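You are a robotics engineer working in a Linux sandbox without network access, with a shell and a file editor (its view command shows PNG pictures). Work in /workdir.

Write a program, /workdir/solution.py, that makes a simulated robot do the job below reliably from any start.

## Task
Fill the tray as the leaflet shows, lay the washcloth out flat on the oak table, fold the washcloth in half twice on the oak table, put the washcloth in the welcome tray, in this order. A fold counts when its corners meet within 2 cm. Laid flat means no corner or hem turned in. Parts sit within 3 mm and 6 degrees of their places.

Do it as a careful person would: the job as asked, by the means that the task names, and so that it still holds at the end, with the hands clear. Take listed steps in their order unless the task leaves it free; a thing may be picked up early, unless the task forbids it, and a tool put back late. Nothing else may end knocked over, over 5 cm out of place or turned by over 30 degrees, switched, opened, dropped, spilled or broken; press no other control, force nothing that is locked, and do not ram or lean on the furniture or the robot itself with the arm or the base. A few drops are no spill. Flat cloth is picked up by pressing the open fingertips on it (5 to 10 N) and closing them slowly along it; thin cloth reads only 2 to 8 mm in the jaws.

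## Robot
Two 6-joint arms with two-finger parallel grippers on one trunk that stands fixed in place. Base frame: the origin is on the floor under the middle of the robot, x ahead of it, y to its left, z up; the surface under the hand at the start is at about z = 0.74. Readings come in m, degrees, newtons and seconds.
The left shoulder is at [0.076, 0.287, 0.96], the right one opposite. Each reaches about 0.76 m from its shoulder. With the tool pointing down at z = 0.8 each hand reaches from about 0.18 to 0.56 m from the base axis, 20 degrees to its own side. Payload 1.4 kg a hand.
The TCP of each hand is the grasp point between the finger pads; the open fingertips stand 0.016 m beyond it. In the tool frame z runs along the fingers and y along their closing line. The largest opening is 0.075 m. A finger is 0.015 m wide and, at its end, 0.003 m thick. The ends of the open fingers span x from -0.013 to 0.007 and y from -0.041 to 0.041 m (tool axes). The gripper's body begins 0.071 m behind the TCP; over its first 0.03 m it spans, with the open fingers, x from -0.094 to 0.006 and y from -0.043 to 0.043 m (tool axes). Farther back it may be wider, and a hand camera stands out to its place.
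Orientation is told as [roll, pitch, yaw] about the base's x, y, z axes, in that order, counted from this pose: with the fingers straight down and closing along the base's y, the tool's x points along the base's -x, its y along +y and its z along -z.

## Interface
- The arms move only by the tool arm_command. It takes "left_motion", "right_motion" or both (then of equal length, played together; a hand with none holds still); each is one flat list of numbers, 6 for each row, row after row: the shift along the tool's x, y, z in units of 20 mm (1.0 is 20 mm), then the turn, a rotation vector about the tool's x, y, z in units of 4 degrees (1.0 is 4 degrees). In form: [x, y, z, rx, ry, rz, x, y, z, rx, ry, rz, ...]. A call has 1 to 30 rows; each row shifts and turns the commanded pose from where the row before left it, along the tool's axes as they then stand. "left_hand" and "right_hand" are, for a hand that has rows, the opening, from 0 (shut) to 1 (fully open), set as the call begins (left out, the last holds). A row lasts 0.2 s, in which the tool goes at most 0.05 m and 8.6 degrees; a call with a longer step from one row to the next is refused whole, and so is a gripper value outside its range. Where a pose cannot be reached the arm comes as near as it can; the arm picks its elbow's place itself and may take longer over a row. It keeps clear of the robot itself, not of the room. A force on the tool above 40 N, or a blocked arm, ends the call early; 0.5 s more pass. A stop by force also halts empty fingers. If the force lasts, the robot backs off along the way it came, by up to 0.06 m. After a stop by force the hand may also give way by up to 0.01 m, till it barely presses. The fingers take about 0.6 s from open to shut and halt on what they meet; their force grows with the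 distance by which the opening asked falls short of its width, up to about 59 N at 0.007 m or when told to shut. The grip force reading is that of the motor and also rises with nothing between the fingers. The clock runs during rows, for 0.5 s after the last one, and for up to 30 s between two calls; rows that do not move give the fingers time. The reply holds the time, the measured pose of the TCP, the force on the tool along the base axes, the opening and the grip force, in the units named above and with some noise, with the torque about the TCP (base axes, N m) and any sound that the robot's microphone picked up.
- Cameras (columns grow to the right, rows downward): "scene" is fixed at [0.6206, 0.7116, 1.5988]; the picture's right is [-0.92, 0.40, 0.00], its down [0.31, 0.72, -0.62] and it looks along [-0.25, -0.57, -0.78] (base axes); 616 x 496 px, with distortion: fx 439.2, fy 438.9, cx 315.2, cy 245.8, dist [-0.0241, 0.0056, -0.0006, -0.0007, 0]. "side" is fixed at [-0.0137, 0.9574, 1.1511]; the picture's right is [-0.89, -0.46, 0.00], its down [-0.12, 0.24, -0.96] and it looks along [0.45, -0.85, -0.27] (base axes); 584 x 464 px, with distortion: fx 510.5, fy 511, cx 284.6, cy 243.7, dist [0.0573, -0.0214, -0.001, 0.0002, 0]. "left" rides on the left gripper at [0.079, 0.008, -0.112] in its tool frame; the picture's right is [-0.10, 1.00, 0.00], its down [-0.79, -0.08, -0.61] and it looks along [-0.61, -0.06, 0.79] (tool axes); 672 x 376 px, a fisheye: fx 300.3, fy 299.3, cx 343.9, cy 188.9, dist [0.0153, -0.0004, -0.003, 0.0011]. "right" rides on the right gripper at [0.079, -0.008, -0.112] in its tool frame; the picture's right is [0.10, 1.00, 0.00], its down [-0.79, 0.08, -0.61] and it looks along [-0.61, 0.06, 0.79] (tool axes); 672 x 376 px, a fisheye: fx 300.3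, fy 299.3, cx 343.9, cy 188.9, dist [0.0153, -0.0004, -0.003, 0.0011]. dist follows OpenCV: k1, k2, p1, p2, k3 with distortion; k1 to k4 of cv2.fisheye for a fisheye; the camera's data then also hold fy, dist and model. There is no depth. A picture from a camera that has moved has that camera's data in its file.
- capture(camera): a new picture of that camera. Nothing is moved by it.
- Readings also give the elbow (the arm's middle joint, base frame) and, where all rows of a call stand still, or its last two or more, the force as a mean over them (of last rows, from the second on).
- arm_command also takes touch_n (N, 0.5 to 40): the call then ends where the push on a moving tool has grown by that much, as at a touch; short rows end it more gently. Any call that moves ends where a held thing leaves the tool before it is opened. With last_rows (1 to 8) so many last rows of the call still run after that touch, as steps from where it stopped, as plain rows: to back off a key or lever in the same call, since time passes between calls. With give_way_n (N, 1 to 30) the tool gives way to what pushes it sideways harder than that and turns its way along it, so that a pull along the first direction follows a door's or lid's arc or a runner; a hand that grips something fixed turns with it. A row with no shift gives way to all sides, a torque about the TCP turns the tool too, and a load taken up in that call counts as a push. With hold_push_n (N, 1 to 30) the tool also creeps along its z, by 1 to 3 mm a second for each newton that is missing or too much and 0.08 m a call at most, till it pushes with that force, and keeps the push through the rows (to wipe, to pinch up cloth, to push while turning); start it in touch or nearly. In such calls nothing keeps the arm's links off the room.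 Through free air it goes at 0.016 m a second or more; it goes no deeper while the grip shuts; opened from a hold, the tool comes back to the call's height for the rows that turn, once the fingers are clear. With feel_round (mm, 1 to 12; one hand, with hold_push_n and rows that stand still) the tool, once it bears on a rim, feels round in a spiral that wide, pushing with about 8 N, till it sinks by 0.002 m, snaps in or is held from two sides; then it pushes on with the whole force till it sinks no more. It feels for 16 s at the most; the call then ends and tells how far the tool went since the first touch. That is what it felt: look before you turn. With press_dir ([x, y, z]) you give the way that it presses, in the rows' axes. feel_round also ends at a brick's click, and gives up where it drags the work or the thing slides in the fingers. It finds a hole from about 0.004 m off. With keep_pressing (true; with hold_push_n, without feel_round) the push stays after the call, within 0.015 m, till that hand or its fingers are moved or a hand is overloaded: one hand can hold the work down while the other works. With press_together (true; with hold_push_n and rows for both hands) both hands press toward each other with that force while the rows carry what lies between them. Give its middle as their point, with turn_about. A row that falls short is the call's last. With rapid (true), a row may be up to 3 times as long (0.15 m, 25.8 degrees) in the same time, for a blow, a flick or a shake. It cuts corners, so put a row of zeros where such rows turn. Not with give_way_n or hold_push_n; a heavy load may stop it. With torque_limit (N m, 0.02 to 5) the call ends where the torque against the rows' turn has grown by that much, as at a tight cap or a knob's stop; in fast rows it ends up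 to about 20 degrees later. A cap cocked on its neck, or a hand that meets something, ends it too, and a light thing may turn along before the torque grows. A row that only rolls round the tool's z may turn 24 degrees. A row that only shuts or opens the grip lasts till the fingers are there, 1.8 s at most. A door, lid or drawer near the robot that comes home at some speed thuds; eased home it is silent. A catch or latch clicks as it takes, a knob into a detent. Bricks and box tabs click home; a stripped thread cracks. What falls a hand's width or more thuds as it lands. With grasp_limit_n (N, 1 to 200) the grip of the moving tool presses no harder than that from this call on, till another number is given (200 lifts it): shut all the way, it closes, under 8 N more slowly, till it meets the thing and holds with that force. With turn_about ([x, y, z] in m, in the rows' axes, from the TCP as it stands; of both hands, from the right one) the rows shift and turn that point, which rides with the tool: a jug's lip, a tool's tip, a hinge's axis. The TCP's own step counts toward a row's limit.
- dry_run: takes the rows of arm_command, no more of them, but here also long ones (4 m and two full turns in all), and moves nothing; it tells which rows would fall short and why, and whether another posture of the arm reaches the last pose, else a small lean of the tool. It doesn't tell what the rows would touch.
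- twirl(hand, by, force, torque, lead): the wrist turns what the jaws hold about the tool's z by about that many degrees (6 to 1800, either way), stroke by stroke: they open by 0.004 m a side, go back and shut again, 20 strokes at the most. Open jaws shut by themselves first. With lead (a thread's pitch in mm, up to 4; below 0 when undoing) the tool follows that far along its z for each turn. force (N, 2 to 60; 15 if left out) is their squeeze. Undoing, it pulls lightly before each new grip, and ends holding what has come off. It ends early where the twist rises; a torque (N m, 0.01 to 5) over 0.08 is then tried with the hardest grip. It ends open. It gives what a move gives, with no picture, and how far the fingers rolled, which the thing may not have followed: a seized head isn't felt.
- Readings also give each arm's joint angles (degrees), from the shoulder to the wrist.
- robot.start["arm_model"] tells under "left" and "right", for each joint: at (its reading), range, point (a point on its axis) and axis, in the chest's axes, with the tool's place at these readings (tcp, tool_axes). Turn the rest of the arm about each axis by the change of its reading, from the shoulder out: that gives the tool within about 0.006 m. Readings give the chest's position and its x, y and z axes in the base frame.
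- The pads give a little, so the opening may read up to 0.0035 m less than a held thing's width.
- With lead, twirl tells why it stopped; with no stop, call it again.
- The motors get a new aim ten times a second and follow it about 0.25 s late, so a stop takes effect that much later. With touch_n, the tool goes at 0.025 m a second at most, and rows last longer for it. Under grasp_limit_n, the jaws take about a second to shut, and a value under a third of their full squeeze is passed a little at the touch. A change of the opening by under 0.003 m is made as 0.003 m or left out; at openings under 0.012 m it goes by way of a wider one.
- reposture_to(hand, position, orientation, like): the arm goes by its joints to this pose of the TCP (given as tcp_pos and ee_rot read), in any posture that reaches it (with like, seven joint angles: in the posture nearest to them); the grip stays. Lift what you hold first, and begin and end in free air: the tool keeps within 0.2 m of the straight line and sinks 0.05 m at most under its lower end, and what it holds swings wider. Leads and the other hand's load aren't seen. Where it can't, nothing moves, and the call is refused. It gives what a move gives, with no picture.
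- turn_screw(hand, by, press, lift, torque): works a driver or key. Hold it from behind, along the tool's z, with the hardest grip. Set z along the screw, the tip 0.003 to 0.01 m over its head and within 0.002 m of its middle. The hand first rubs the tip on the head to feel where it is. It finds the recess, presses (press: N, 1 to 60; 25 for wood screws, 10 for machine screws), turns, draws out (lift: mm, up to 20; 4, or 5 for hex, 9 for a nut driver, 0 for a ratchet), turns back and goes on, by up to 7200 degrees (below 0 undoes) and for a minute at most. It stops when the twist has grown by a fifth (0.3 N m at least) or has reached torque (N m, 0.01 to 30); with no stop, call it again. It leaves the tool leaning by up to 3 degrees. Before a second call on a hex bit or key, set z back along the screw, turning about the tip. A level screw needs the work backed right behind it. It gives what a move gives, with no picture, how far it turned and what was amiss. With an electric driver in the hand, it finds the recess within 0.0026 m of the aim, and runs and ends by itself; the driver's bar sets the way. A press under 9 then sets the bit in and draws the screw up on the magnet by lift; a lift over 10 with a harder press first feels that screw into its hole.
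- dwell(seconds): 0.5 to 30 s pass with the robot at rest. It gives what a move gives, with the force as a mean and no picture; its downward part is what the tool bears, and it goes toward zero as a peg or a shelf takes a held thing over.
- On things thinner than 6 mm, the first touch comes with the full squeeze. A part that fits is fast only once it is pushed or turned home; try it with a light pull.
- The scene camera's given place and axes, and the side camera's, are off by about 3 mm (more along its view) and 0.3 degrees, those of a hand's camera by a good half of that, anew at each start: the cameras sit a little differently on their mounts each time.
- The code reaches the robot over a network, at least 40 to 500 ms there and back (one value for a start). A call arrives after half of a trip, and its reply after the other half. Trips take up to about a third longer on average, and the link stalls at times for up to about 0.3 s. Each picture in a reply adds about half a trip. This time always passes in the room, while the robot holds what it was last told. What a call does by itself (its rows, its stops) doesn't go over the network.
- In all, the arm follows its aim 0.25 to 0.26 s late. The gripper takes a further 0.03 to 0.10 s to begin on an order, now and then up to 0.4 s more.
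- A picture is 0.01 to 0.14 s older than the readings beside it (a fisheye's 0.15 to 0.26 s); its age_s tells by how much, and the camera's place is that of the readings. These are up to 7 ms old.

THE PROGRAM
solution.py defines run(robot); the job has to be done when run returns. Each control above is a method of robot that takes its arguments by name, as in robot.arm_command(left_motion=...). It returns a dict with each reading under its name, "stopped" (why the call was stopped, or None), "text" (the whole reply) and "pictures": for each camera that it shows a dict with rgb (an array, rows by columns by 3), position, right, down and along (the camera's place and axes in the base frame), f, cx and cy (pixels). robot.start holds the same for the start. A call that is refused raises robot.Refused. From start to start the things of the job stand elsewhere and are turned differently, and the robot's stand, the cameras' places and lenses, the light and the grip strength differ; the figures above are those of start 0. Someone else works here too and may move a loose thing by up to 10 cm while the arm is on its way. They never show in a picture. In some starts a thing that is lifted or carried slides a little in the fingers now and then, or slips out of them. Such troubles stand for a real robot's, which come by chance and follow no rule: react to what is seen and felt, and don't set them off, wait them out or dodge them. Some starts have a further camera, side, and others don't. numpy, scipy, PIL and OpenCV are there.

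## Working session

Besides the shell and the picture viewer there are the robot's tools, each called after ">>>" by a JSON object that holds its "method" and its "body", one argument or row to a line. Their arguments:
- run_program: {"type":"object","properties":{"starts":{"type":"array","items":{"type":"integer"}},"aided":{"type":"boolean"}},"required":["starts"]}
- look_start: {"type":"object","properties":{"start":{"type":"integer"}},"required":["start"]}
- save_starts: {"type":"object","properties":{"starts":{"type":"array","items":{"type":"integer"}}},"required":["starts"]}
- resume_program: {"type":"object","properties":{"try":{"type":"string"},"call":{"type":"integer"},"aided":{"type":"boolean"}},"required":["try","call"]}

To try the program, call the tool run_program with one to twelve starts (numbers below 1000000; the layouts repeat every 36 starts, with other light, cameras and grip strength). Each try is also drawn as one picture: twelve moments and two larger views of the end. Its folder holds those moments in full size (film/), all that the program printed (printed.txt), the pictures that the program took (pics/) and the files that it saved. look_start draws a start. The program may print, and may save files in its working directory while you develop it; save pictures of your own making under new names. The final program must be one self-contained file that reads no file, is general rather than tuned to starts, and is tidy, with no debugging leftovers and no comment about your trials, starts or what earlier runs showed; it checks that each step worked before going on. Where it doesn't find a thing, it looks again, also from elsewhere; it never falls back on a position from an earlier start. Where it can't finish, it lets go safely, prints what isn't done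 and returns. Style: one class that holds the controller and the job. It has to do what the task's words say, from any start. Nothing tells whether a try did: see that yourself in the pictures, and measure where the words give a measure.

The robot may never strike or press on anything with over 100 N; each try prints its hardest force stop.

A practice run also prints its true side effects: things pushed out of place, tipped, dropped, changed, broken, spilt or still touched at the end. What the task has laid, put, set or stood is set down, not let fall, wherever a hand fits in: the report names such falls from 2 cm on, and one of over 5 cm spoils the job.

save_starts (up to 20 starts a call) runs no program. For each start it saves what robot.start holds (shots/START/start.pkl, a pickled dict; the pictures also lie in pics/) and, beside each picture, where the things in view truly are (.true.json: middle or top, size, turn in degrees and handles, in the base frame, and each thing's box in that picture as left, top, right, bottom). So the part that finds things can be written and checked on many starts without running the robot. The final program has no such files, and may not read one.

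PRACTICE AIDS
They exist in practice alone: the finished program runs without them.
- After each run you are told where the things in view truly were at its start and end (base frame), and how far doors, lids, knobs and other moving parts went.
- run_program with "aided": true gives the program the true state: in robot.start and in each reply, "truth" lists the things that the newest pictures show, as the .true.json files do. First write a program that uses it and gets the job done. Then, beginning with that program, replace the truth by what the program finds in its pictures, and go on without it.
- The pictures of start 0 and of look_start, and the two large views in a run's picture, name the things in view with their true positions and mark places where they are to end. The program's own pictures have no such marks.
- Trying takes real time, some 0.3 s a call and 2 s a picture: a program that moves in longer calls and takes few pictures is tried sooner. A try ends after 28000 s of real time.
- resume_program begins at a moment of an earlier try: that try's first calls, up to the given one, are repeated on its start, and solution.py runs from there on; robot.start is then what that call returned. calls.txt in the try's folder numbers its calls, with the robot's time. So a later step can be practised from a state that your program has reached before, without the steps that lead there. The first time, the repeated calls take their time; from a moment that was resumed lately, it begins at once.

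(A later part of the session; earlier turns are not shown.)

```bash
cd /workdir/dev; wc -l src/*.py exp/*.py devtools.py; cat notes.txt 2>/dev/null | tail -5; ls /workdir; ls /workdir/tries | tail -5; free -m
```

```text
   167 src/a_head.py
   218 src/b_arm.py
   259 src/c_sight.py
   218 src/d_plan.py
    14 src/e_reach.py
   239 src/f_find.py
   555 src/g_parts.py
   414 src/h_cloth.py
    32 exp/c1.py
    26 exp/c2.py
    13 exp/c3.py
    23 exp/cloth.py
    21 exp/f1.py
    38 exp/f2.py
    25 exp/i1.py
     3 exp/lib.py
    24 exp/look1.py
    16 exp/p1.py
    30 exp/p2.py
    18 exp/parts.py
    22 exp/probe.py
    16 exp/s1.py
   175 devtools.py
  2566 total
dev
pics
runs
shots
solution.py
start0
v
               total        used        free      shared  buff/cache   available
Mem:            3987         357        3647          13         210        3629
Swap:              0           0           0ls: cannot access '/workdir/tries': No such file or directory
```

```bash
cd /workdir/dev; cat src/a_head.py src/b_arm.py
```

```text
"""Fill the welcome tray as its leaflet shows, then flatten, fold and stow the washcloth."""
import itertools

import cv2
import numpy as np
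from scipy import ndimage, optimize
from scipy.spatial.transform import Rotation

HANDS = ("left", "right")
OTHER = {"left": "right", "right": "left"}
JOINTS = [0, 1, 3, 4, 5, 6]          # the six real joints among the seven readings
STIFFNESS = np.array([80.0, 80, 80, 10, 10, 10])  # of the joints, N m per radian
UP = np.array([0.0, 0.0, 1.0])
TABLE = 0.74                         # height of the table top
CLUTTER = 0.085                      # nothing loose on it stands higher
JAW = 0.075                          # largest opening
PLATE = (0.16, 0.433, 0.861)         # front, half width and top of the plate that carries the arms
TIP = 0.016                          # fingertips beyond the TCP
RELEASE = 0.004                      # how far each finger opens to let a part go
VASE_HEIGHT = 0.048
CLOTH = 0.297                        # side of the washcloth
STEP = 0.002                         # fineness of its outlines
MARKED = 0.5                         # how much a mark stands out from its rim at the least, as a logarithm
SURE, FAIR = 0.5, 0.3                # how well an outline has to match when found and when followed

# The tray, in its own frame: origin under its middle, x toward the row of holes.
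TRAY_HALF = (0.150, 0.105)
TRAY_TOP = 0.022
BAY = (-0.047, 0.0965, 0.0987)       # x of the middle, half sizes
BAY_FLOOR = 0.006
RECESS = (0.0746, 0.0169, 0.0267)
HOLE_X, HOLE_R = 0.122, 0.0151
HOLE_Y = (0.0700, 0.0231, -0.0238, -0.0701)

# What an arm's readings may be off by: joint zeros, give under gravity, play, base and hand offsets.
FLAW_MEAN = np.r_[np.zeros(6), 0.001, 0.0003, 0.012, 0.012, 0.002, 0.001, 0, 0, -0.005, 0, -0.014, np.zeros(6)]
FLAW_SPREAD = np.r_[0.015, 0.015, 0.015, 0.045, 0.035, 0.04, 0.0003, 0.0005, 0.006, 0.006, 0.002, 0.001,
                    0.012, 0.005, 0.004, 0.005, 0.007, 0.0015, 0.0015, 0.002, 0.003, 0.003, 0.003]

# The hand's shape in its tool frame: points on a finger (y from its pad) and balls (x, y, z, radius).
FINGER = np.array([[0, 0, 0.016], [0, 0.003, 0.016], [0.007, 0.004, 0.009], [-0.013, 0.003, 0.007], [0.008, 0, -0.005],
                   [0.008, 0.007, -0.02], [-0.012, 0.006, -0.01], [-0.033, 0.005, -0.02], [-0.033, 0, -0.02],
                   [0.009, 0.016, -0.043], [-0.02, 0.01, -0.04], [-0.05, 0.008, -0.043], [0.01, 0.026, -0.066],
                   [-0.03, 0.02, -0.066], [-0.07, 0.015, -0.066]])
BALLS = np.array([[x, y, -0.089, 0.02] for x in (-0.076, -0.044, -0.012) for y in (-0.025, 0, 0.025)]
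                 + [[-0.044, 0, -0.13, 0.035], [-0.044, 0, -0.17, 0.042], [0.01, 0, -0.125, 0.012],
                    [0.045, 0, -0.125, 0.012], [0.09, 0, -0.122, 0.025]])
GUARD = 0.004 + np.repeat([0, 0.027, 0.01, 0, -0.008], [30, 9, 2, 3, 5])  # what the robot keeps between these and its body


def turn(vector):
    """Rotation matrix (or matrices) of a rotation vector in radians."""
    return Rotation.from_rotvec(vector).as_matrix()


def twist(matrix):
    """Rotation vector of a rotation matrix."""
    return Rotation.from_matrix(matrix).as_rotvec()


def facing(yaw, pitch=0.0, roll=0.0):
    """Tool axes for angles in degrees; a pitch below zero points the fingers forward."""
    angles = np.stack(np.broadcast_arrays(roll, pitch, yaw), -1)
    return Rotation.from_euler("xyz", angles, degrees=True).as_matrix() * [-1, 1, -1]


def unit(vector):
    vector = np.asarray(vector, float)
    return vector / (np.linalg.norm(vector, axis=-1, keepdims=True) + 1e-12)


def size(vector):
    return np.linalg.norm(vector, axis=-1)


def heading(vector):
    """Direction of a vector in the table's plane, in degrees."""
    return np.degrees(np.arctan2(vector[1], vector[0]))


def toward(degrees):
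    """Level unit vector of a heading."""
    angle = np.radians(degrees)
    return np.stack([np.cos(angle), np.sin(angle), 0 * angle], -1)


def wrap(degrees, period=360):
    return (degrees + period / 2) % period - period / 2


def spot(xy, z):
    return np.array([xy[0], xy[1], z])


def ramp(value, low, high):
    return np.clip((value - low) / (high - low), 0, 1)


def enclosed(outline):
    """Area inside a level outline, above zero if it runs counterclockwise."""
    x, y = outline[:, 0], outline[:, 1]
    return (x @ np.roll(y, -1) - y @ np.roll(x, -1)) / 2


def shape(profile, balls, grip, square=False, crown=None, mark=None):
    """A mesh of stacked rings from rows (z, half length, half width, tinted up to the next row), all in mm.

    balls cover the part; grip is the height at which it is held; crown is the radius and the heights of an
    untinted head that may hide the rest; mark is the height and radius of a round spot on top, and the tint it lacks.
    """
    rows = np.concatenate([np.linspace(a, [*b[:3], a[3]], int(size(np.subtract(a, b)[:3]) / 6) + 1, endpoint=False)
                           for a, b in zip(profile, profile[1:])] + [profile[-1:]])
    circle = toward(np.arange(32) * 11.25)
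    ring = np.clip(circle * 2 ** 0.5, -1, 1) if square else circle
    mesh = ring * rows[:, None, [1, 2, 0]] + rows[:, :1, None] * UP
    head = None if crown is None else np.concatenate([circle * crown[0] + z * UP for z in crown[1:]]) / 1000
    return dict(mesh=mesh / 1000, tinted=rows[:-1, 3] > 0, balls=np.array(balls) / 1000, grip=grip / 1000,
                crown=head, square=square, mark=mark and (mark[0] / 1000, mark[1] / 1000, mark[2]))


FLASK = shape([(0, 0, 0, 1), (0, 14.5, 14.5, 1), (0.6, 15, 15, 1), (22.4, 15, 15, 0), (47, 15, 15, 1), (56, 15, 15, 1),
               (61, 12.8, 12.8, 1), (64, 9.5, 9.5, 0)],
              [(0, 0, 12, 15), (0, 0, 30, 15), (0, 0, 48, 15), (0, 0, 69, 10)], 48, crown=(9.5, 64, 78))
VASE = shape([(0, 0, 0, 1), (0, 12.5, 12.5, 1), (2.5, 15, 15, 1), (48, 15, 15, 1), (48, 0, 0, 1)],
             [(0, 0, 12, 15), (0, 0, 34, 15)], 37, mark=(48, 4.8, 2))
FLOWER = shape([(0, 0, 0, 1), (0, 2.5, 2.5, 1), (51, 2.5, 2.5, 1), (54, 5.5, 5.5, 1), (62, 5.5, 5.5, 0)],
               [(0, 0, 5, 4), (0, 0, 20, 4), (0, 0, 35, 4), (0, 0, 60, 20)], 64, crown=(18, 62, 66), mark=(64.5, 3.1, 1))
SOAP = shape([(0, 0, 0, 1), (0, 23.5, 13.5, 1), (2.5, 25.7, 15.7, 1), (21.5, 25.7, 15.7, 1), (24, 23.5, 13.5, 1), (24, 0, 0, 1)],
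             [(-11, 0, 8, 18), (11, 0, 8, 18)], 17, square=True)
BLOCK = shape([(0, 0, 0, 1), (0, 22, 22, 1), (28, 22, 22, 1), (28, 0, 0, 1)],
              [(x, y, 14, 14) for x in (-10, 10) for y in (-10, 10)], 20, square=True, mark=(28, 3, 2))

# Each part with the mix of redness, blueness and brightness that sets it off, and its seat in the tray.
PARTS = {
    "yellow flask": dict(FLASK, mix=(-0.5, -1, 0), seat=(HOLE_X, HOLE_Y[0], BAY_FLOOR), rim=TRAY_TOP),
    "pink flask": dict(FLASK, mix=(1, 1, 0), seat=(HOLE_X, HOLE_Y[1], BAY_FLOOR), rim=TRAY_TOP),
    "blue flask": dict(FLASK, mix=(-1, 0.6, -0.2), seat=(HOLE_X, HOLE_Y[2], BAY_FLOOR), rim=TRAY_TOP),
    "vase": dict(VASE, mix=(-0.8, 0, -0.6), seat=(HOLE_X, HOLE_Y[3], BAY_FLOOR), rim=TRAY_TOP),
    "flower": dict(FLOWER, mix=(-1, -0.4, 0), seat=(HOLE_X, HOLE_Y[3], BAY_FLOOR + 0.012), rim=BAY_FLOOR + VASE_HEIGHT),
    "soap": dict(SOAP, mix=(-1.5, -1, 0), seat=(RECESS[0], 0, 0.012), rim=TRAY_TOP),
    "block": dict(BLOCK, mix=None),
}


class Housekeeper:
    """Controller of the two arms, their sight, and the job."""

    def __init__(self, robot):
        self.robot = robot
        self.now = robot.start
        self.arm = {h: self.read_arm(h) for h in HANDS}
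        self.flaw = {h: FLAW_MEAN.copy() for h in HANDS}
        self.aim = {h: self.reading(h) for h in HANDS}
        self.mount = {h: self.read_mount(h) for h in HANDS}
        self.dice = np.random.default_rng(0)
        self.last_moved = None
        self.busy = set()
        self.shunned = {hand: [] for hand in HANDS}
        self.backdrop = 1.0
        self.tray = None
        self.sightings = []
        self.things = {}
        self.oak = {}
        self.seated = []
        self.load = None
        self.clues = []
        self.patience = 12

    # ------------------------------------------------------------------ kinematics

    def read_arm(self, hand):
        """Link lengths and joint ranges from the robot's description of an arm."""
        model = self.robot.start["arm_model"][hand]
        chest = np.array(self.robot.start["chest position"])
        at = np.radians(model["at"])[JOINTS]
        point = np.array(model["point"])[JOINTS] + chest
        roll_axis = unit(model["axis"][6])
        wrist = point[5] + roll_axis * ((point[4] - point[5]) @ roll_axis)
        forearm = point[3] - point[2]
        return dict(
            side=1 if hand == "right" else -1, range=np.radians(model["range"])[JOINTS],
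            base=spot(point[0], point[1, 2]), lead=size(point[1, :2] - point[0, :2]),
            upper=size(point[2] - point[1]), fore=size(forearm), link=size(wrist - point[3]),
            kink=at[1] + at[2] - np.arctan2(size(forearm[:2]), forearm[2]),
            wrist=np.array(model["tool_axes"]) @ (wrist - chest - model["tcp"]))

    def read_mount(self, hand):
        """Place and axes of a hand's camera in its tool frame."""
        picture = self.robot.start["pictures"][hand]
        place, axes = self.reading(hand)
        return axes.T @ (picture["position"] - place), axes.T @ self.given_axes(picture)

    def reading(self, hand):
        roll, pitch, yaw = self.now[hand + "_ee_rot"]
        return np.array(self.now[hand + "_tcp_pos"]), facing(yaw, pitch, roll)

    def chain(self, hand, q):
        """Tool place, tool axes and the points shoulder, elbow, forearm's end and wrist."""
        arm = self.arm[hand]
        q = np.moveaxis(np.asarray(q), -1, 0)[..., None]
        swing = np.degrees(arm["side"] * q[0, ..., 0])
        out, across = toward(swing), toward(swing + 90)
        slope = q[1] + q[2] + q[3]
        shoulder = arm["base"] + arm["lead"] * out
        elbow = shoulder + arm["upper"] * (np.sin(q[1]) * out + np.cos(q[1]) * UP)
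        bend = q[1] + q[2] - arm["kink"]
        end = elbow + arm["fore"] * (np.sin(bend) * out + np.cos(bend) * UP)
        link = np.sin(slope) * out + np.cos(slope) * UP
        back = np.cos(slope) * out - np.sin(slope) * UP
        lean, roll = arm["side"] * (np.pi / 2 - q[4]), arm["side"] * q[5]
        beside = np.cos(lean) * across - np.sin(lean) * link
        axes = np.stack([np.cos(roll) * back + np.sin(roll) * beside, np.cos(roll) * beside - np.sin(roll) * back,
                         np.cos(lean) * link + np.sin(lean) * across], -1)
        wrist = end + arm["link"] * link
        return wrist - axes @ arm["wrist"], axes, (shoulder, elbow, end, wrist), (out, across, back)

    def solve(self, hand, place, axes):
        """Joint angles for tool poses; the elbow is left straight where a pose is too far."""
        arm = self.arm[hand]
        reach = place + axes @ arm["wrist"] - arm["base"]
        swing = np.arctan2(reach[..., 1], reach[..., 0])
        out, across = toward(np.degrees(swing)), toward(np.degrees(swing) + 90)
        along = axes[..., 2]
        slope = np.arctan2((along * out).sum(-1), along[..., 2]) % (2 * np.pi)
        r = size(reach[..., :2]) - arm["lead"] - arm["link"] * np.sin(slope)
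        z = reach[..., 2] - arm["link"] * np.cos(slope)
        upper, fore = arm["upper"], arm["fore"]
        bend = np.arccos(np.clip((r * r + z * z - upper ** 2 - fore ** 2) / (2 * upper * fore), -1, 1))
        lift = np.arctan2(r, z) - np.arctan2(fore * np.sin(bend), upper + fore * np.cos(bend))
        ahead = np.sin(slope)[..., None] * UP - np.cos(slope)[..., None] * out
        lean = np.arcsin(np.clip((along * across).sum(-1), -1, 1))
        roll = np.arctan2((axes[..., 1] * ahead).sum(-1), -(axes[..., 0] * ahead).sum(-1))
        side = arm["side"]
        return np.stack([side * swing, lift, bend + arm["kink"], slope - lift - bend - arm["kink"],
                         np.pi / 2 - side * lean, side * roll], -1)

    def slack(self, hand, q):
        """Degrees to the nearest joint limit or to a straight elbow."""
        arm = self.arm[hand]
        room = np.minimum(q - arm["range"][:, 0], arm["range"][:, 1] - q).min(-1)
        return np.degrees(np.minimum(room, (q[..., 2] - arm["kink"] - 0.1) / 2))

    def within_range(self, hand, q):
        low, high = self.arm[hand]["range"].T
        return np.clip(q, np.maximum(low + 0.005, np.where(np.arange(6) == 2, self.arm[hand]["kink"] + 0.11, -9)), high - 0.005)

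    def give(self, hand, q, flaw):
        """How far each joint truly stands from its reading."""
        place, axes, (shoulder, elbow, end, wrist), (out, across, back) = self.chain(hand, q)
        grip = place + axes @ [-0.035, 0, -0.1]
        masses = [(1.47, (shoulder + elbow) / 2), (0.98, (elbow + end) / 2), (0.87, (end + 3 * wrist) / 4), (0.75, grip)]
        load = [9.8 * sum(m * ((c - pivot) * out).sum(-1) for m, c in masses[k:])
                for k, pivot in enumerate((shoulder, elbow, end))]
        load.append(self.arm[hand]["side"] * (back * np.cross(grip - wrist, -7.35 * UP)).sum(-1))
        load = np.stack(load, -1)
        error = np.zeros(np.shape(q)) + flaw[:6]
        error[..., 1:5] += flaw[6:10] * load
        error[..., 3:5] += flaw[10:12] * np.tanh(load[..., 2:] / 0.05)
        return error

    def true_pose(self, hand, q, flaw=None):
        """Where the tool truly is at these joint readings."""
        flaw = self.flaw[hand] if flaw is None else flaw
        place, axes = self.chain(hand, q + self.give(hand, q, flaw))[:2]
        base, tilt = self.arm[hand]["base"], turn([flaw[15], flaw[16], 0])
        return (place + axes @ flaw[17:20] - base) @ tilt.T + base + flaw[12:15], tilt @ axes @ turn(flaw[20:23])

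    def joints_for(self, hand, place, axes):
        """Joint readings at which the tool truly has this pose."""
        flaw = self.flaw[hand]
        base, tilt = self.arm[hand]["base"], turn([flaw[15], flaw[16], 0])
        axes = tilt.T @ axes @ turn(flaw[20:23]).T
        q = self.solve(hand, (place - base - flaw[12:15]) @ tilt + base - axes @ flaw[17:20], axes)
        readings = q - self.give(hand, q - flaw[:6], flaw)
        straight = q[..., 2] < self.arm[hand]["kink"] + 0.02
        readings[..., 2] = np.where(straight, self.arm[hand]["kink"], readings[..., 2])
        return readings

    def joints(self, hand):
        return self.solve(hand, *self.reading(hand))

    def pose(self, hand):
        """True pose of the tool now."""
        return self.true_pose(hand, self.joints(hand))

    def goal(self, hand):
        """True pose that the tool is commanded to."""
        return self.true_pose(hand, self.solve(hand, *self.aim[hand]))

    def width(self, hand):
        return self.now[hand + "_gripper_width"]

    # ------------------------------------------------------------------ motion

    @staticmethod
    def strides(places, axes, step, degrees):
        """How many rows of this length and turn it takes from each pose to the next."""
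        spins = np.degrees(size(twist(axes[1:] @ axes[:-1].transpose(0, 2, 1))))
        return np.maximum(size(np.diff(places, axis=0)) / step, spins / degrees)

    @staticmethod
    def resample(marks, stations, track, **options):
        return np.stack([np.interp(marks, stations, column, **options) for column in track.T], 1)

    def play(self, tracks, grip=None, **options):
        """Run joint tracks of one or both hands as rows; returns why it stopped early, if it did."""
        count, strides, poses = max(len(track) for track in tracks.values()), [], {}
        tracks = {hand: np.vstack([self.solve(hand, *self.aim[hand]), track] + [track[-1]] * (count - len(track))) for hand, track in tracks.items()}
        for hand, track in tracks.items():
            self.last_moved = hand
            if self.slack(hand, track[-1]) < 0:
                raise RuntimeError(f"a pose is beyond the {hand} arm")
            strides.append(self.strides(*self.chain(hand, track)[:2], 0.046, 8))
        marks = np.concatenate([k + np.linspace(0, 1, int(stride) + 2)[1:] for k, stride in enumerate(np.max(strides, 0))])
        for hand, track in tracks.items():
            poses[hand] = list(zip(*self.chain(hand, self.resample(marks, np.arange(count + 1), track))[:2]))
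        for hand, width in (grip or {}).items():
            options[hand + "_hand"] = float(np.clip(width / JAW, 0, 1))
        for first in range(0, len(marks), 30):
            for hand in tracks:
                rows = []
                for place, axes in poses[hand][first:first + 30]:
                    was, old = self.aim[hand]
                    rows += [*(old.T @ (place - was) / 0.02), *(np.degrees(twist(old.T @ axes)) / 4)]
                    self.aim[hand] = place, axes
                options[hand + "_motion"] = [round(float(value), 5) for value in rows]
            self.now = self.robot.arm_command(**options)
            why = self.now["stopped"] or next((text for key, text in self.now.items() if "out of reach" in key), None)
            for hand in tracks:
                if any(key.startswith(hand + " hand out of reach") for key in self.now):
                    self.shunned[hand].append(self.solve(hand, *self.aim[hand]))
                if why:
                    self.aim[hand] = self.reading(hand)
            if why:
                return why
        return None

    def lines(self, paths, step=0.03):
        """Joint tracks that take one or both tools, in step, on straight lines through true poses."""
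        was = {hand: self.goal(hand) for hand in paths}
        tracks = {hand: [] for hand in paths}
        for leg in zip(*paths.values()):
            shifts = {hand: (np.asarray(place, float) - was[hand][0], twist(was[hand][1].T @ (was[hand][1] if axes is None else axes)))
                      for hand, (place, axes) in zip(paths, leg)}
            count = max(max(size(shift) / step, np.degrees(size(spin)) / min(7.5, 400 * step)) for shift, spin in shifts.values())
            share = np.linspace(0, 1, int(count) + 2)[1:, None]
            for hand, (shift, spin) in shifts.items():
                places, turns = was[hand][0] + share * shift, was[hand][1] @ turn(share * spin)
                tracks[hand].append(self.within_range(hand, self.joints_for(hand, places, turns)))
                if size(self.true_pose(hand, tracks[hand][-1])[0] - places).max() > 0.012:
                    raise RuntimeError(f"a straight move is beyond the {hand} arm")
                was[hand] = places[-1], turns[-1]
        return {hand: np.concatenate(track) for hand, track in tracks.items()}

    def glide(self, paths, step=0.03, grip=None, rest=0, **options):
        """Straight moves of one or both tools through lists of true poses."""
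        tracks = self.lines(paths, step)
        for hand, track in tracks.items():
            tracks[hand] = np.concatenate([track] + [track[-1:]] * rest)
        return self.play(tracks, None if grip is None else dict.fromkeys(paths, grip), **options)

    def move(self, hand, place, axes=None, step=0.03, **options):
        return self.glide({hand: [(place, axes)]}, step, **options)

    def hold_still(self, hands, rows=1, width=None, **options):
        """Rows without a move, for the jaws or for pressing."""
        tracks = {hand: np.array([self.solve(hand, *self.aim[hand])] * rows) for hand in hands}
        return self.play(tracks, None if width is None else dict.fromkeys(hands, width), **options)

    def settle(self, hand, place, axes, within=0.0007, tries=5):
        """Shift the command until the tool is read to be at a place in spite of the joints' friction."""
        for _ in range(tries):
            miss = place - self.pose(hand)[0]
            if size(miss[:2]) < within and abs(miss[2]) < 2.5 * within:
                return
            aim = self.goal(hand)[0]
            if size(aim + miss - place) > 0.012:
                return
            self.steer(hand, [(aim + 0.4 * miss, axes), (aim + 0.8 * miss, axes)])

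    def steer(self, hand, path, step=0.03, **options):
        """Straight moves of one tool, which nothing is expected to stop."""
        why = self.glide({hand: path}, step, **options)
        if why:
            raise RuntimeError(f"the {hand} arm was stopped: {why}")
```

```bash
cd /workdir/dev; cat src/h_cloth.py
```

```text
    # ------------------------------------------------------------------ seeing the cloth

    def footprint(self, views, middle, half, height=0.004):
        """The cloth's outline near a spot, counterclockwise in even steps, and where the pictures cut it off; None if it is not there."""
        grid = self.level_grid(np.subtract(middle[:2], half), np.add(middle[:2], half), TABLE + height, STEP)
        votes, seen = np.zeros((2,) + grid.shape[:2])
        for view in views:
            pixels = self.project(view, grid)
            weight = (self.sample(view["free"], pixels) > 0.99) * unit(view["place"] - grid)[..., 2] ** 16
            votes += weight * self.sample(self.likeness(view, "cloth"), pixels)
            seen += weight
        mask = ndimage.gaussian_filter(votes / (seen + 1e-12), 0.6) > 0.5
        contours = cv2.findContours(np.uint8(ndimage.binary_closing(mask, iterations=2) | mask), cv2.RETR_EXTERNAL, cv2.CHAIN_APPROX_NONE)[0]
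        contour = max(contours, key=cv2.contourArea, default=None)
        if contour is None or cv2.contourArea(contour) * STEP ** 2 < 0.001:
            return None, None
        j, i = contour[:, 0].T
        points = np.c_[ndimage.gaussian_filter1d(grid[i, j], 1, axis=0, mode="wrap"), ~ndimage.binary_erosion(seen > 1e-9, iterations=2)[i, j]]
        points = points if enclosed(points) > 0 else points[::-1]
        run = np.cumsum(size((points - np.roll(points, 1, 0))[:, :2]))
        points = self.resample(np.arange(0, run[-1], STEP), run, points, period=run[-1])
        return points[:, :3], points[:, 3] > 0

    def see_cloth(self, about, height=0.004):
        """The whole outline of the cloth, from as many pictures as it takes, beginning with these points."""
        views, places = [], [self.patch(self.site + [x, y, 0], 0.17) for x, y in ((0, 0), (0, 0.22), (0, -0.25), (0.2, 0))]
        for _ in range(8):
            views.append(self.observe(HANDS, about, 0.34, 0, views, 0.2))
            views = [view for view in views if view is not None]
            outline, cut = self.footprint(views, self.site, 0.55, height)
            if outline is not None and not cut.any():
                self.cloth_views = views
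                return outline
            if outline is not None:
                about = np.r_[self.patch(outline[cut][cut.sum() // 2], 0.06), outline[cut][::10]]
            elif places:
                about = places.pop(0)
        raise RuntimeError("the washcloth is not to be seen")

    @staticmethod
    def tips(outline, cut=None):
        """The corners of an outline: index, point, angle and inward heading."""
        count = round(0.022 / STEP)
        before, after = (heading((np.roll(outline, shift, 0) - outline).T) for shift in (count, -count))
        angle = (before - after) % 360
        sharpest = (angle == ndimage.minimum_filter1d(angle, count + 1, mode="wrap")) & (angle < 140)
        if cut is not None:
            sharpest &= ~ndimage.maximum_filter1d(cut, count + 1, mode="wrap")
        return [dict(index=k, point=outline[k], angle=angle[k], inward=after[k] + angle[k] / 2) for k in np.flatnonzero(sharpest)]

    @staticmethod
    def between(outline, one, two):
        """The stretch of an outline from one corner to another."""
        return np.roll(outline, -one["index"], 0)[:(two["index"] - one["index"]) % len(outline) + 1]

    def hems(self, outline):
        """Pairs of corners, with how unlike the ends of one whole hem they look."""
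        pairs = []
        for one, two in itertools.permutations(self.tips(outline), 2):
            arc = self.between(outline, one, two)
            if size(arc[-1] - arc[0]) > 0.1:
                courses = np.unwrap(heading((arc[10:] - arc[:-10]).T), period=360)
                dents = np.clip(-np.diff(courses[::8]), 0, None).sum()
                blunt = sum(max(tip["angle"] - 95, 0) / 20 + max(70 - tip["angle"], 0) / 60 for tip in (one, two))
                pairs.append((abs(len(arc) * STEP - CLOTH) / 0.04 + dents / 50 + np.ptp(courses) / 100 + blunt, one, two))
        return sorted(pairs, key=lambda pair: pair[0])

    def square(self, outline):
        """The corners of a cloth that lies flat, from the near left one on counterclockwise; None if it does not."""
        tips = [tip for tip in self.tips(outline) if tip["angle"] < 115]
        if len(tips) != 4 or enclosed(outline) < 0.93 * CLOTH ** 2:
            return None
        for one, two in zip(tips, tips[1:] + tips[:1]):
            arc = self.between(outline, one, two)
            if size(arc[-1] - arc[0]) < CLOTH - 0.02 or abs((arc - arc[0]) @ np.cross(UP, unit(arc[-1] - arc[0]))).max() > 0.014:
                return None
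        corners = np.array([tip["point"] - 0.002 * toward(tip["inward"]) for tip in tips])
        return np.roll(corners, -(corners[:, 0] - corners[:, 1]).argmin(), 0)

    def hem(self, view, point, out, reach=0.035):
        """How far beyond a point the cloth ends in a level direction; None if a picture does not show it."""
        offsets = np.arange(-reach, reach, 0.001)
        lines = point + offsets[:, None, None] * out + np.linspace(-0.008, 0.008, 5)[:, None] * np.cross(UP, out)
        pixels = self.project(view, lines)
        like, free = self.sample(self.likeness(view, "cloth"), pixels) > 0.5, self.sample(view["free"], pixels) > 0.99
        ends = ndimage.binary_erosion(free, np.ones((5, 1)))[:-1] & like[:-1] & ~like[1:]
        found = [offsets[np.flatnonzero(column)[-1]] + 0.0005 for column in ends.T if column.any()]
        return np.median(found) if len(found) > 2 else None

    def corner(self, view, guess, one, two, reach=0.035):
        """Where a picture shows the corner whose hems face these two ways; None if it does not."""
        for _ in range(2):
            for out, other in ((one, two), (two, one)):
                beyond = self.hem(view, guess - 0.025 * other, out, reach)
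                if beyond is None:
                    return None
                guess = guess + beyond * out
        return guess

    def find_site(self, views):
        """Choose where the cloth is to be spread: beside the tray, just inside the table's near edge."""
        grid = self.level_grid((0.13, self.tray[1] - 0.2), (self.tray[0] - 0.12, self.tray[1] + 0.45), TABLE, STEP)
        rises, seen = np.zeros((2, len(grid) - 2))
        for view in views:
            pixels = self.project(view, grid)
            free = self.sample(view["free"], pixels) > 0.99
            bright, free = self.sample(self.tints(view), pixels)[..., 2], free[2:] & free[:-2]
            rises += (np.clip(bright[2:] - bright[:-2], -0.3, 0.3) * free).sum(1)
            seen += free.sum(1)
        self.edge = grid[(rises / (seen + 100)).argmax() + 1, 0, 0]
        self.site = np.array([max(self.edge + 0.028, 0.225) + CLOTH / 2, max(self.tray[1] + 0.29, 0.03), TABLE])

    # ------------------------------------------------------------------ handling the cloth

    def pinches(self, hand, point, across, opening, skews=(0,)):
        """Ways to pinch at a spot with the jaws closing about along a heading: yaws, tool axes and costs, the best first."""
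        side, skew, pitch = (np.ravel(axis) for axis in np.meshgrid((90, -90), skews, np.arange(-45, 41, 5)))
        out = heading(point - self.arm[hand]["base"])
        yaws = out + wrap(across + side + skew - out)
        tools = facing(yaws, pitch)
        costs = self.strain(hand, spot(point, self.floor(point) + 0.004) - TIP * tools[..., 2], tools, np.full(len(yaws), opening), ())
        costs += abs(skew) / 30 + abs(pitch + 5) / 30
        order = [k for k in np.argsort(costs) if np.isfinite(costs[k]) and point[0] - abs(tools[k, 0, 1]) * opening / 2 > self.edge + 0.005]
        return yaws[order], tools[order], costs[order]

    def by_tips(self, hand, point, tool, ease=True):
        """The tool pose that brings the fingertips to a point."""
        tool = self.eased(hand, point - TIP * tool[:, 2], tool) if ease else tool
        return point - TIP * tool[:, 2], tool

    def abreast(self, points, tools):
        """Tool poses that bring both hands' fingertips to points, leaning apart as far as the hands need."""
        hinge = np.cross(UP, unit(points["left"] - points["right"]))
        for lean in np.radians(range(0, 60, 8)):
            poses = {hand: self.by_tips(hand, points[hand], turn(-self.arm[hand]["side"] * lean * hinge) @ tools[hand]) for hand in HANDS}
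            if self.apart(*(self.body(hand, self.joints_for(hand, *poses[hand]), 0.02) for hand in HANDS)) > 0.065:
                break
        return poses

    def hover(self, plans, opening):
        """Bring hands over the spots of their plans, and look."""
        for hand in HANDS:
            if hand not in plans:
                self.park(hand)
        try:
            for hand, (point, tool) in plans.items():
                self.travel(hand, self.joints_for(hand, *self.clear_pose(hand, point - TIP * tool[:, 2], tool, self.retreat(tool))), opening)
                self.busy.add(hand)
        finally:
            self.busy.clear()
        return {hand: self.look(hand) for hand in plans}

    def haul(self, paths, step=0.025, **options):
        """Straight moves with cloth in the jaws."""
        why = self.glide(paths, step, **options)
        if why or min(self.width(hand) for hand in paths) < 0.001:
            raise RuntimeError(f"the washcloth is no longer held as it was: {why}")

    def pinch(self, plans, height=0.002):
        """Press the open fingertips on the cloth, shut them and lift a little."""
        poses = {hand: self.by_tips(hand, spot(point, self.floor(point) + height), tool, False) for hand, (point, tool) in plans.items()}
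        if self.glide({hand: [(place + 0.04 * self.retreat(tool), tool), (place + 0.012 * UP, tool)] for hand, (place, tool) in poses.items()}, 0.02):
            raise RuntimeError("the hands cannot get down to the washcloth")
        rests = {hand: self.joints_for(hand, *pose) for hand, pose in poses.items()}
        self.play({hand: q + np.outer((0, 0.5, 1, 1), self.bearing(hand, q, -8 * UP) - q) for hand, q in rests.items()})
        self.hold_still(list(plans), 2, 0.0, grasp_limit_n=200)
        self.play({hand: self.joints_for(hand, place + np.outer((0, 0.008, 0.016, 0.016), UP), np.array([tool] * 4))
                   for hand, (place, tool) in poses.items()})
        self.say("pinched", [self.width(hand) * 1000 for hand in plans])
        if min(self.width(hand) for hand in plans) < 0.001:
            raise RuntimeError("the fingers have not caught the washcloth")

    def let_go(self, hands, opening, sweep=np.zeros(3)):
        """Open the jaws, draw them off the cloth and take the hands up."""
        self.hold_still(hands, 1, opening)
        paths = {}
        for hand in hands:
            place, tool = self.goal(hand)
            end = self.by_tips(hand, place + TIP * tool[:, 2] + sweep, tool)
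            paths[hand] = [end, self.clear_pose(hand, *end)]
        self.glide(paths, 0.015)
        self.withdraw(hands)

    def abandon_cloth(self):
        """After a mishap: lower whatever part of the cloth is still held, and let go."""
        holding = [hand for hand in HANDS if 0.001 < self.width(hand) < 0.02]
        for hand in HANDS:
            if hand not in holding:
                self.hold_still([hand], 1, 0.06)
                self.withdraw([hand])
        if holding:
            points = {hand: spot(self.goal(hand)[0], self.floor(self.goal(hand)[0]) + 0.012) for hand in holding}
            tools = {hand: self.goal(hand)[1] for hand in holding}
            poses = self.abreast(points, tools) if len(holding) == 2 else {hand: self.by_tips(hand, points[hand], tools[hand]) for hand in holding}
            self.glide({hand: [pose] for hand, pose in poses.items()}, 0.02)
            self.let_go(holding, 0.06)

    def span(self, pose):
        """Distance between the two hands' fingertips, as they stand or as commanded."""
        left, right = (place + TIP * tool[:, 2] for place, tool in map(pose, HANDS))
        return size(left - right)

    def plan_spread(self, one, two):
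        """The easiest way to take a hem by its two corners and bring it square before the robot; None if there is none."""
        chord, best = heading(two["point"] - one["point"]), dict(cost=np.inf)
        for hands, square in ((HANDS, -90), (HANDS[::-1], 90)):
            swing, options = wrap(square - chord), {}
            for hand, tip, diagonal in zip(hands, (one, two), (45, 135)):
                point = tip["point"] + 0.022 * toward(tip["inward"])
                spin = swing + wrap(chord + diagonal - tip["inward"])
                yaws, tools, costs = self.pinches(hand, point, tip["inward"] + 90, 0.06, range(-60, 61, 15))
                end = self.site + [np.sign(square) * 0.13, -0.125 * self.arm[hand]["side"], 0]
                out = heading(end - self.arm[hand]["base"])
                costs = costs + np.clip(abs(yaws + spin - out) - 80, 0, None) / 15
                order = np.argsort(costs)[:25]
                places = spot(point, TABLE) - TIP * tools[order, :, 2]
                q = np.stack([self.joints_for(hand, places + far * self.retreat(tools[order]), tools[order]) for far in (0, 0.1)], 1)
                options[hand] = [dict(tip=tip, point=point, tool=tools[k], yaw=yaws[k], end=out + np.clip(yaws[k] + spin - out, -80, 80),
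                                      cost=costs[k], body=self.body(hand, posture, 0.06)) for k, posture in zip(order, q)]
            for left, right in itertools.product(options["left"], options["right"]) if abs(swing) < 110 else ():
                cost = left["cost"] + right["cost"] + abs(swing) / 90 + 3 * (square > 0)
                if cost < best["cost"] and self.apart(left["body"], right["body"]).min() > 0.065:
                    best = dict(cost=cost, left=left, right=right, way=np.sign(square))
        return best if "way" in best else None

    def spread(self, plan):
        """Lift the cloth by two corners, pull the hem between them straight, and lay the cloth out while drawing it along."""
        views = self.hover({hand: (plan[hand]["point"], plan[hand]["tool"]) for hand in HANDS}, 0.06)
        points = {}
        for hand, view in views.items():
            known = plan[hand]["tip"]
            outline, cut = self.footprint([view], known["point"], 0.09, 0.008)
            tips = [] if outline is None else self.tips(outline, cut)
            tip = min(tips, key=lambda tip: size(tip["point"] - known["point"]) + abs(wrap(tip["inward"] - known["inward"])) / 3000, default=None)
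            if tip is None or size(tip["point"] - known["point"]) > 0.03:
                raise RuntimeError("the washcloth's corner is not where it was")
            points[hand] = tip["point"] + 0.022 * toward(tip["inward"])
        self.pinch({hand: (points[hand], plan[hand]["tool"]) for hand in HANDS})
        first, line = (points["left"] + points["right"]) / 2, points["left"] - points["right"]

        def poses(stations):
            """Paths through stations (middle, gap, share of the turn)."""
            path = [self.abreast(
                {hand: middle - self.arm[hand]["side"] * gap / 2 * toward(90 + (1 - share) * wrap(heading(line) - 90)) for hand in HANDS},
                {hand: facing(plan[hand]["yaw"] + share * (plan[hand]["end"] - plan[hand]["yaw"]), -10) for hand in HANDS})
                for middle, gap, share in stations]
            return {hand: [station[hand] for station in path] for hand in HANDS}

        top, gap = np.array([0.38, self.site[1], TABLE + 0.33]), min(size(line), 0.22)
        self.haul(poses([(spot(first + share * (top - first), TABLE + height), size(line) + share * (gap - size(line)), share)
                         for share, height in ((0, 0.07), (0.3, 0.16), (0.65, 0.25), (1, 0.33))]))
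        while gap < 0.42 and self.span(self.goal) - self.span(self.pose) < 0.012:
            gap += 0.02
            self.haul(poses([(top, gap, 1)]), 0.01, rest=1)
        gap = self.span(self.pose) + 0.003
        self.say("taut", gap)
        way = plan["way"]
        run = 0.357 if way < 0 else min(0.357, self.site[0] - 0.07)
        stations = [(self.site + [way * (0.132 - share * run), 0, height], gap, 1) for share, height in (
            (1, 0.31), (0.93, 0.275), (0.735, 0.215), (0.37, 0.115), (0.09, 0.04), (0, 0.008))]
        self.haul(poses(stations[:1]), 0.02, rest=4)
        self.haul(poses(stations[1:]))
        self.let_go(HANDS, 0.06)

    def drag(self, point, across, shift, height=0.02):
        """Pinch the cloth with one hand and draw it along the table; False if no hand can."""
        options = []
        for hand in HANDS:
            yaws, tools, costs = self.pinches(hand, point, across, 0.06, range(-75, 76, 15))
            options += [(costs[0] + 8 * size((point + shift - self.arm[hand]["base"])[:2]), hand, tools[0])] if len(costs) else []
        if options:
            _, hand, tool = min(options, key=lambda option: option[0])
            self.hover({hand: (point, tool)}, 0.06)
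            self.pinch({hand: (point, tool)}, 0.004)
            self.haul({hand: [self.by_tips(hand, spot(point + share * shift, TABLE + rise), tool)
                              for share, rise in ((0, 0.03), (0.2, height), (0.6, height / 2 + 0.01), (1, 0.012))]})
            self.let_go([hand], 0.06)
        return bool(options)

    def nudge(self, outline, shift):
        """Draw the cloth along by its foremost part."""
        middle = outline.mean(0)
        for k in np.argsort(-(outline @ unit(shift)))[:120:10]:
            point = outline[k] + 0.03 * unit(middle - outline[k])
            if self.drag(point, heading(shift), shift):
                return

    def flatten(self):
        """Lay the cloth out flat at its site; returns its corners."""
        about, nudged = self.patch(self.site, 0.17), False
        for attempt in range(self.patience):
            outline = self.see_cloth(about)
            corners, about = self.square(outline), self.patch(self.site, 0.17)
            self.report("seen", outline, corners is not None)
            if corners is not None and corners[:, 0].min() > self.edge + 0.003 and abs(heading(corners[3] - corners[0])) < 20:
                return corners
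            try:
                hems = [(cost + self.dice.uniform(0, 0.3 * attempt), one, two) for cost, one, two in self.hems(outline)]
                plans = [(cost, self.plan_spread(one, two)) for cost, one, two in hems[:6]]
                weight = 0.4 * enclosed(outline) / CLOTH ** 2
                _, plan = min(((cost + weight * plan["cost"], plan) for cost, plan in plans if plan), key=lambda pair: pair[0], default=(0, None))
                self.say("hems", " ".join(f"{c:.1f}/{p['cost'] if p else 99:.1f}" for c, p in plans))
                shift = self.site + [0.02, 0, 0] - spot((outline.min(0) + outline.max(0)) / 2, TABLE)
                if not nudged and size(shift) > 0.03 and hems and not plans[0][1]:
                    nudged = True
                    self.say("nudge", shift)
                    self.nudge(outline, shift)
                elif plan:
                    nudged = False
                    self.say("spread", plan["way"], *[np.r_[plan[h]["tip"]["point"][:2] * 1000, plan[h]["yaw"], plan[h]["end"]].round() for h in HANDS])
                    self.spread(plan)
                else:
                    point = outline[self.dice.integers(len(outline))]
                    point = point + 0.02 * unit(outline.mean(0) - point)
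                    self.drag(point, heading(outline.mean(0) - point), self.site + [0, 0.14, 0] - spot(point, TABLE), 0.35)
            except RuntimeError as trouble:
                self.say(trouble)
                self.abandon_cloth()
        raise RuntimeError("the washcloth does not lie flat")

    def fold_over(self, corners):
        """Fold the flat cloth's near hem onto its far one, with a hand at each corner."""
        ahead, left = unit(corners[2:].sum(0) - corners[:2].sum(0)), unit(corners[0] - corners[1])
        near, far, out = dict(zip(HANDS, corners[:2])), dict(zip(HANDS, corners[:1:-1])), dict(zip(HANDS, (left, -left)))
        back, yaws, plans = np.cross(UP, left), {hand: heading(left) - 90 + 90 * self.arm[hand]["side"] for hand in HANDS}, {}
        for hand in HANDS:
            point = near[hand] - 0.017 * back - 0.018 * out[hand]
            options = [tool for yaw, tool, _ in zip(*self.pinches(hand, point, heading(back), 0.048, (0, -15, 15))) if abs(yaw - yaws[hand]) < 20]
            if not options:
                raise RuntimeError("the washcloth's near corners are out of reach")
            plans[hand] = point, options[0]
        for hand, view in self.hover(plans, 0.048).items():
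            found = self.corner(view, near[hand], back, out[hand], 0.02)
            if found is None:
                raise RuntimeError("the washcloth's corner is not where it was")
            plans[hand] = found - 0.017 * back - 0.018 * out[hand], plans[hand][1]
        self.pinch(plans)
        self.report("pinched")
        pull = np.clip(plans["left"][0][0] / 2 + plans["right"][0][0] / 2 - 0.26, 0, None) * ahead
        ends = {hand: far[hand] - pull - 0.048 * ahead - 0.018 * out[hand] for hand in HANDS}

        def path(stations):
            return {hand: [self.by_tips(hand, spot(plans[hand][0] - pull + share * (ends[hand] - plans[hand][0] + pull), TABLE + height),
                                        facing(yaws[hand], -5)) for share, height in stations] for hand in HANDS}

        self.haul(path(((0, 0.025), (0.1, 0.05), (0.3, 0.085), (0.5, 0.1), (0.7, 0.085))), 0.02)
        for hand in HANDS:
            found = self.corner(self.look(hand), far[hand] - pull - 0.013 * ahead, ahead, out[hand])
            self.say("far corner", hand, found)
            if found is not None:
                ends[hand] = found - 0.035 * ahead - 0.018 * out[hand]
        spare = size(ends["left"] - ends["right"]) - size(plans["left"][0] - plans["right"][0])
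        ends = {hand: ends[hand] - spare / 2 * out[hand] for hand in HANDS}
        self.haul(path(((0.9, 0.05), (1, 0.025), (1, 0.014))), 0.015)
        self.report("over")
        self.let_go(HANDS, 0.04, 0.04 * ahead + 0.02 * UP)

    def box(self, outline):
        """Middle, forward and leftward directions and half sizes of the rectangle round an outline."""
        middle, _, angle = cv2.minAreaRect(np.float32(outline[:, :2]))
        ahead = toward(wrap(angle, 90))
        left = np.cross(UP, ahead)
        return spot(middle, TABLE), ahead, left, np.ptp(outline @ ahead) / 2, np.ptp(outline @ left) / 2

    def fold_across(self, outline):
        """Fold the right end of the once folded cloth onto its left end."""
        middle, ahead, left, depth, length = self.box(outline)
        hand, point = "left", middle - (length - 0.019) * left + 0.008 * UP
        options = [tool for yaw, tool, _ in zip(*self.pinches(hand, point, heading(left), 0.054)) if abs(yaw) < 90]
        if not options:
            raise RuntimeError("the washcloth's end is out of reach")
        beyond = self.hem(self.hover({hand: (point, options[0])}, 0.054)[hand], point - 0.019 * left, -left, 0.02)
        if beyond is None:
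            raise RuntimeError("the washcloth's end is not where it was")
        point = point - beyond * left
        self.pinch({hand: (point, options[0])}, 0.003)
        self.report("pinched")
        end = middle + (length - 0.036) * left

        def path(stations):
            return {hand: [self.by_tips(hand, spot(point + share * (end - point), TABLE + height), facing(heading(ahead), -5, -roll))
                           for share, height, roll in stations]}

        self.haul(path(((0.1, 0.045, 0), (0.3, 0.085, 8), (0.5, 0.1, 16), (0.7, 0.085, 28))), 0.02)
        found = self.corner(self.look(hand), middle + length * left + depth * ahead + 0.008 * UP, ahead, left)
        self.say("far corner", found)
        if found is not None:
            end = found - depth * ahead - 0.036 * left
        self.haul(path(((0.9, 0.058, 40), (1, 0.034, 40), (1, 0.024, 40))), 0.015)
        self.report("over")
        self.let_go([hand], 0.04, 0.04 * left + 0.02 * UP)

    def stow(self, outline):
        """Take the folded cloth by its closed fold and draw it into the tray's bay."""
        middle, ahead, left, depth, length = self.box(outline)
        point, bay = middle - (length - 0.02) * left + 0.012 * UP, self.tray_points([BAY[0], 0, BAY_FLOOR])
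        options = [(cost + 8 * size((bay - self.arm[hand]["base"])[:2]), hand, yaw, tool) for hand in HANDS
                   for yaw, tool, cost in zip(*self.pinches(hand, point, heading(left), JAW, (0, -15, 15))) if abs(yaw) < 90]
        if not options:
            raise RuntimeError("the washcloth's fold is out of reach")
        _, hand, yaw, tool = min(options, key=lambda option: option[0])
        beyond = self.hem(self.hover({hand: (point, tool)}, JAW)[hand], point - 0.02 * left, -left, 0.02)
        if beyond is None:
            raise RuntimeError("the washcloth's fold is not where it was")
        point = point - beyond * left
        self.pinch({hand: (point, tool)}, 0.006)
        self.report("pinched")
        frame, square = turn([0, 0, self.tray[2]]), facing(np.degrees(self.tray[2]), -5)
        stations = [point + [-0.02, -0.03, 0.04]] + [bay + frame @ [0, y, z] for y, z in (
            (0.17, 0.08), (0.06, 0.08), (0, 0.06), (-0.04, 0.03), (-0.045, 0.008))]
        self.haul({hand: [self.by_tips(hand, station, square) for station in stations]}, 0.015)
        self.report("in")
        self.let_go([hand], 0.06)
```

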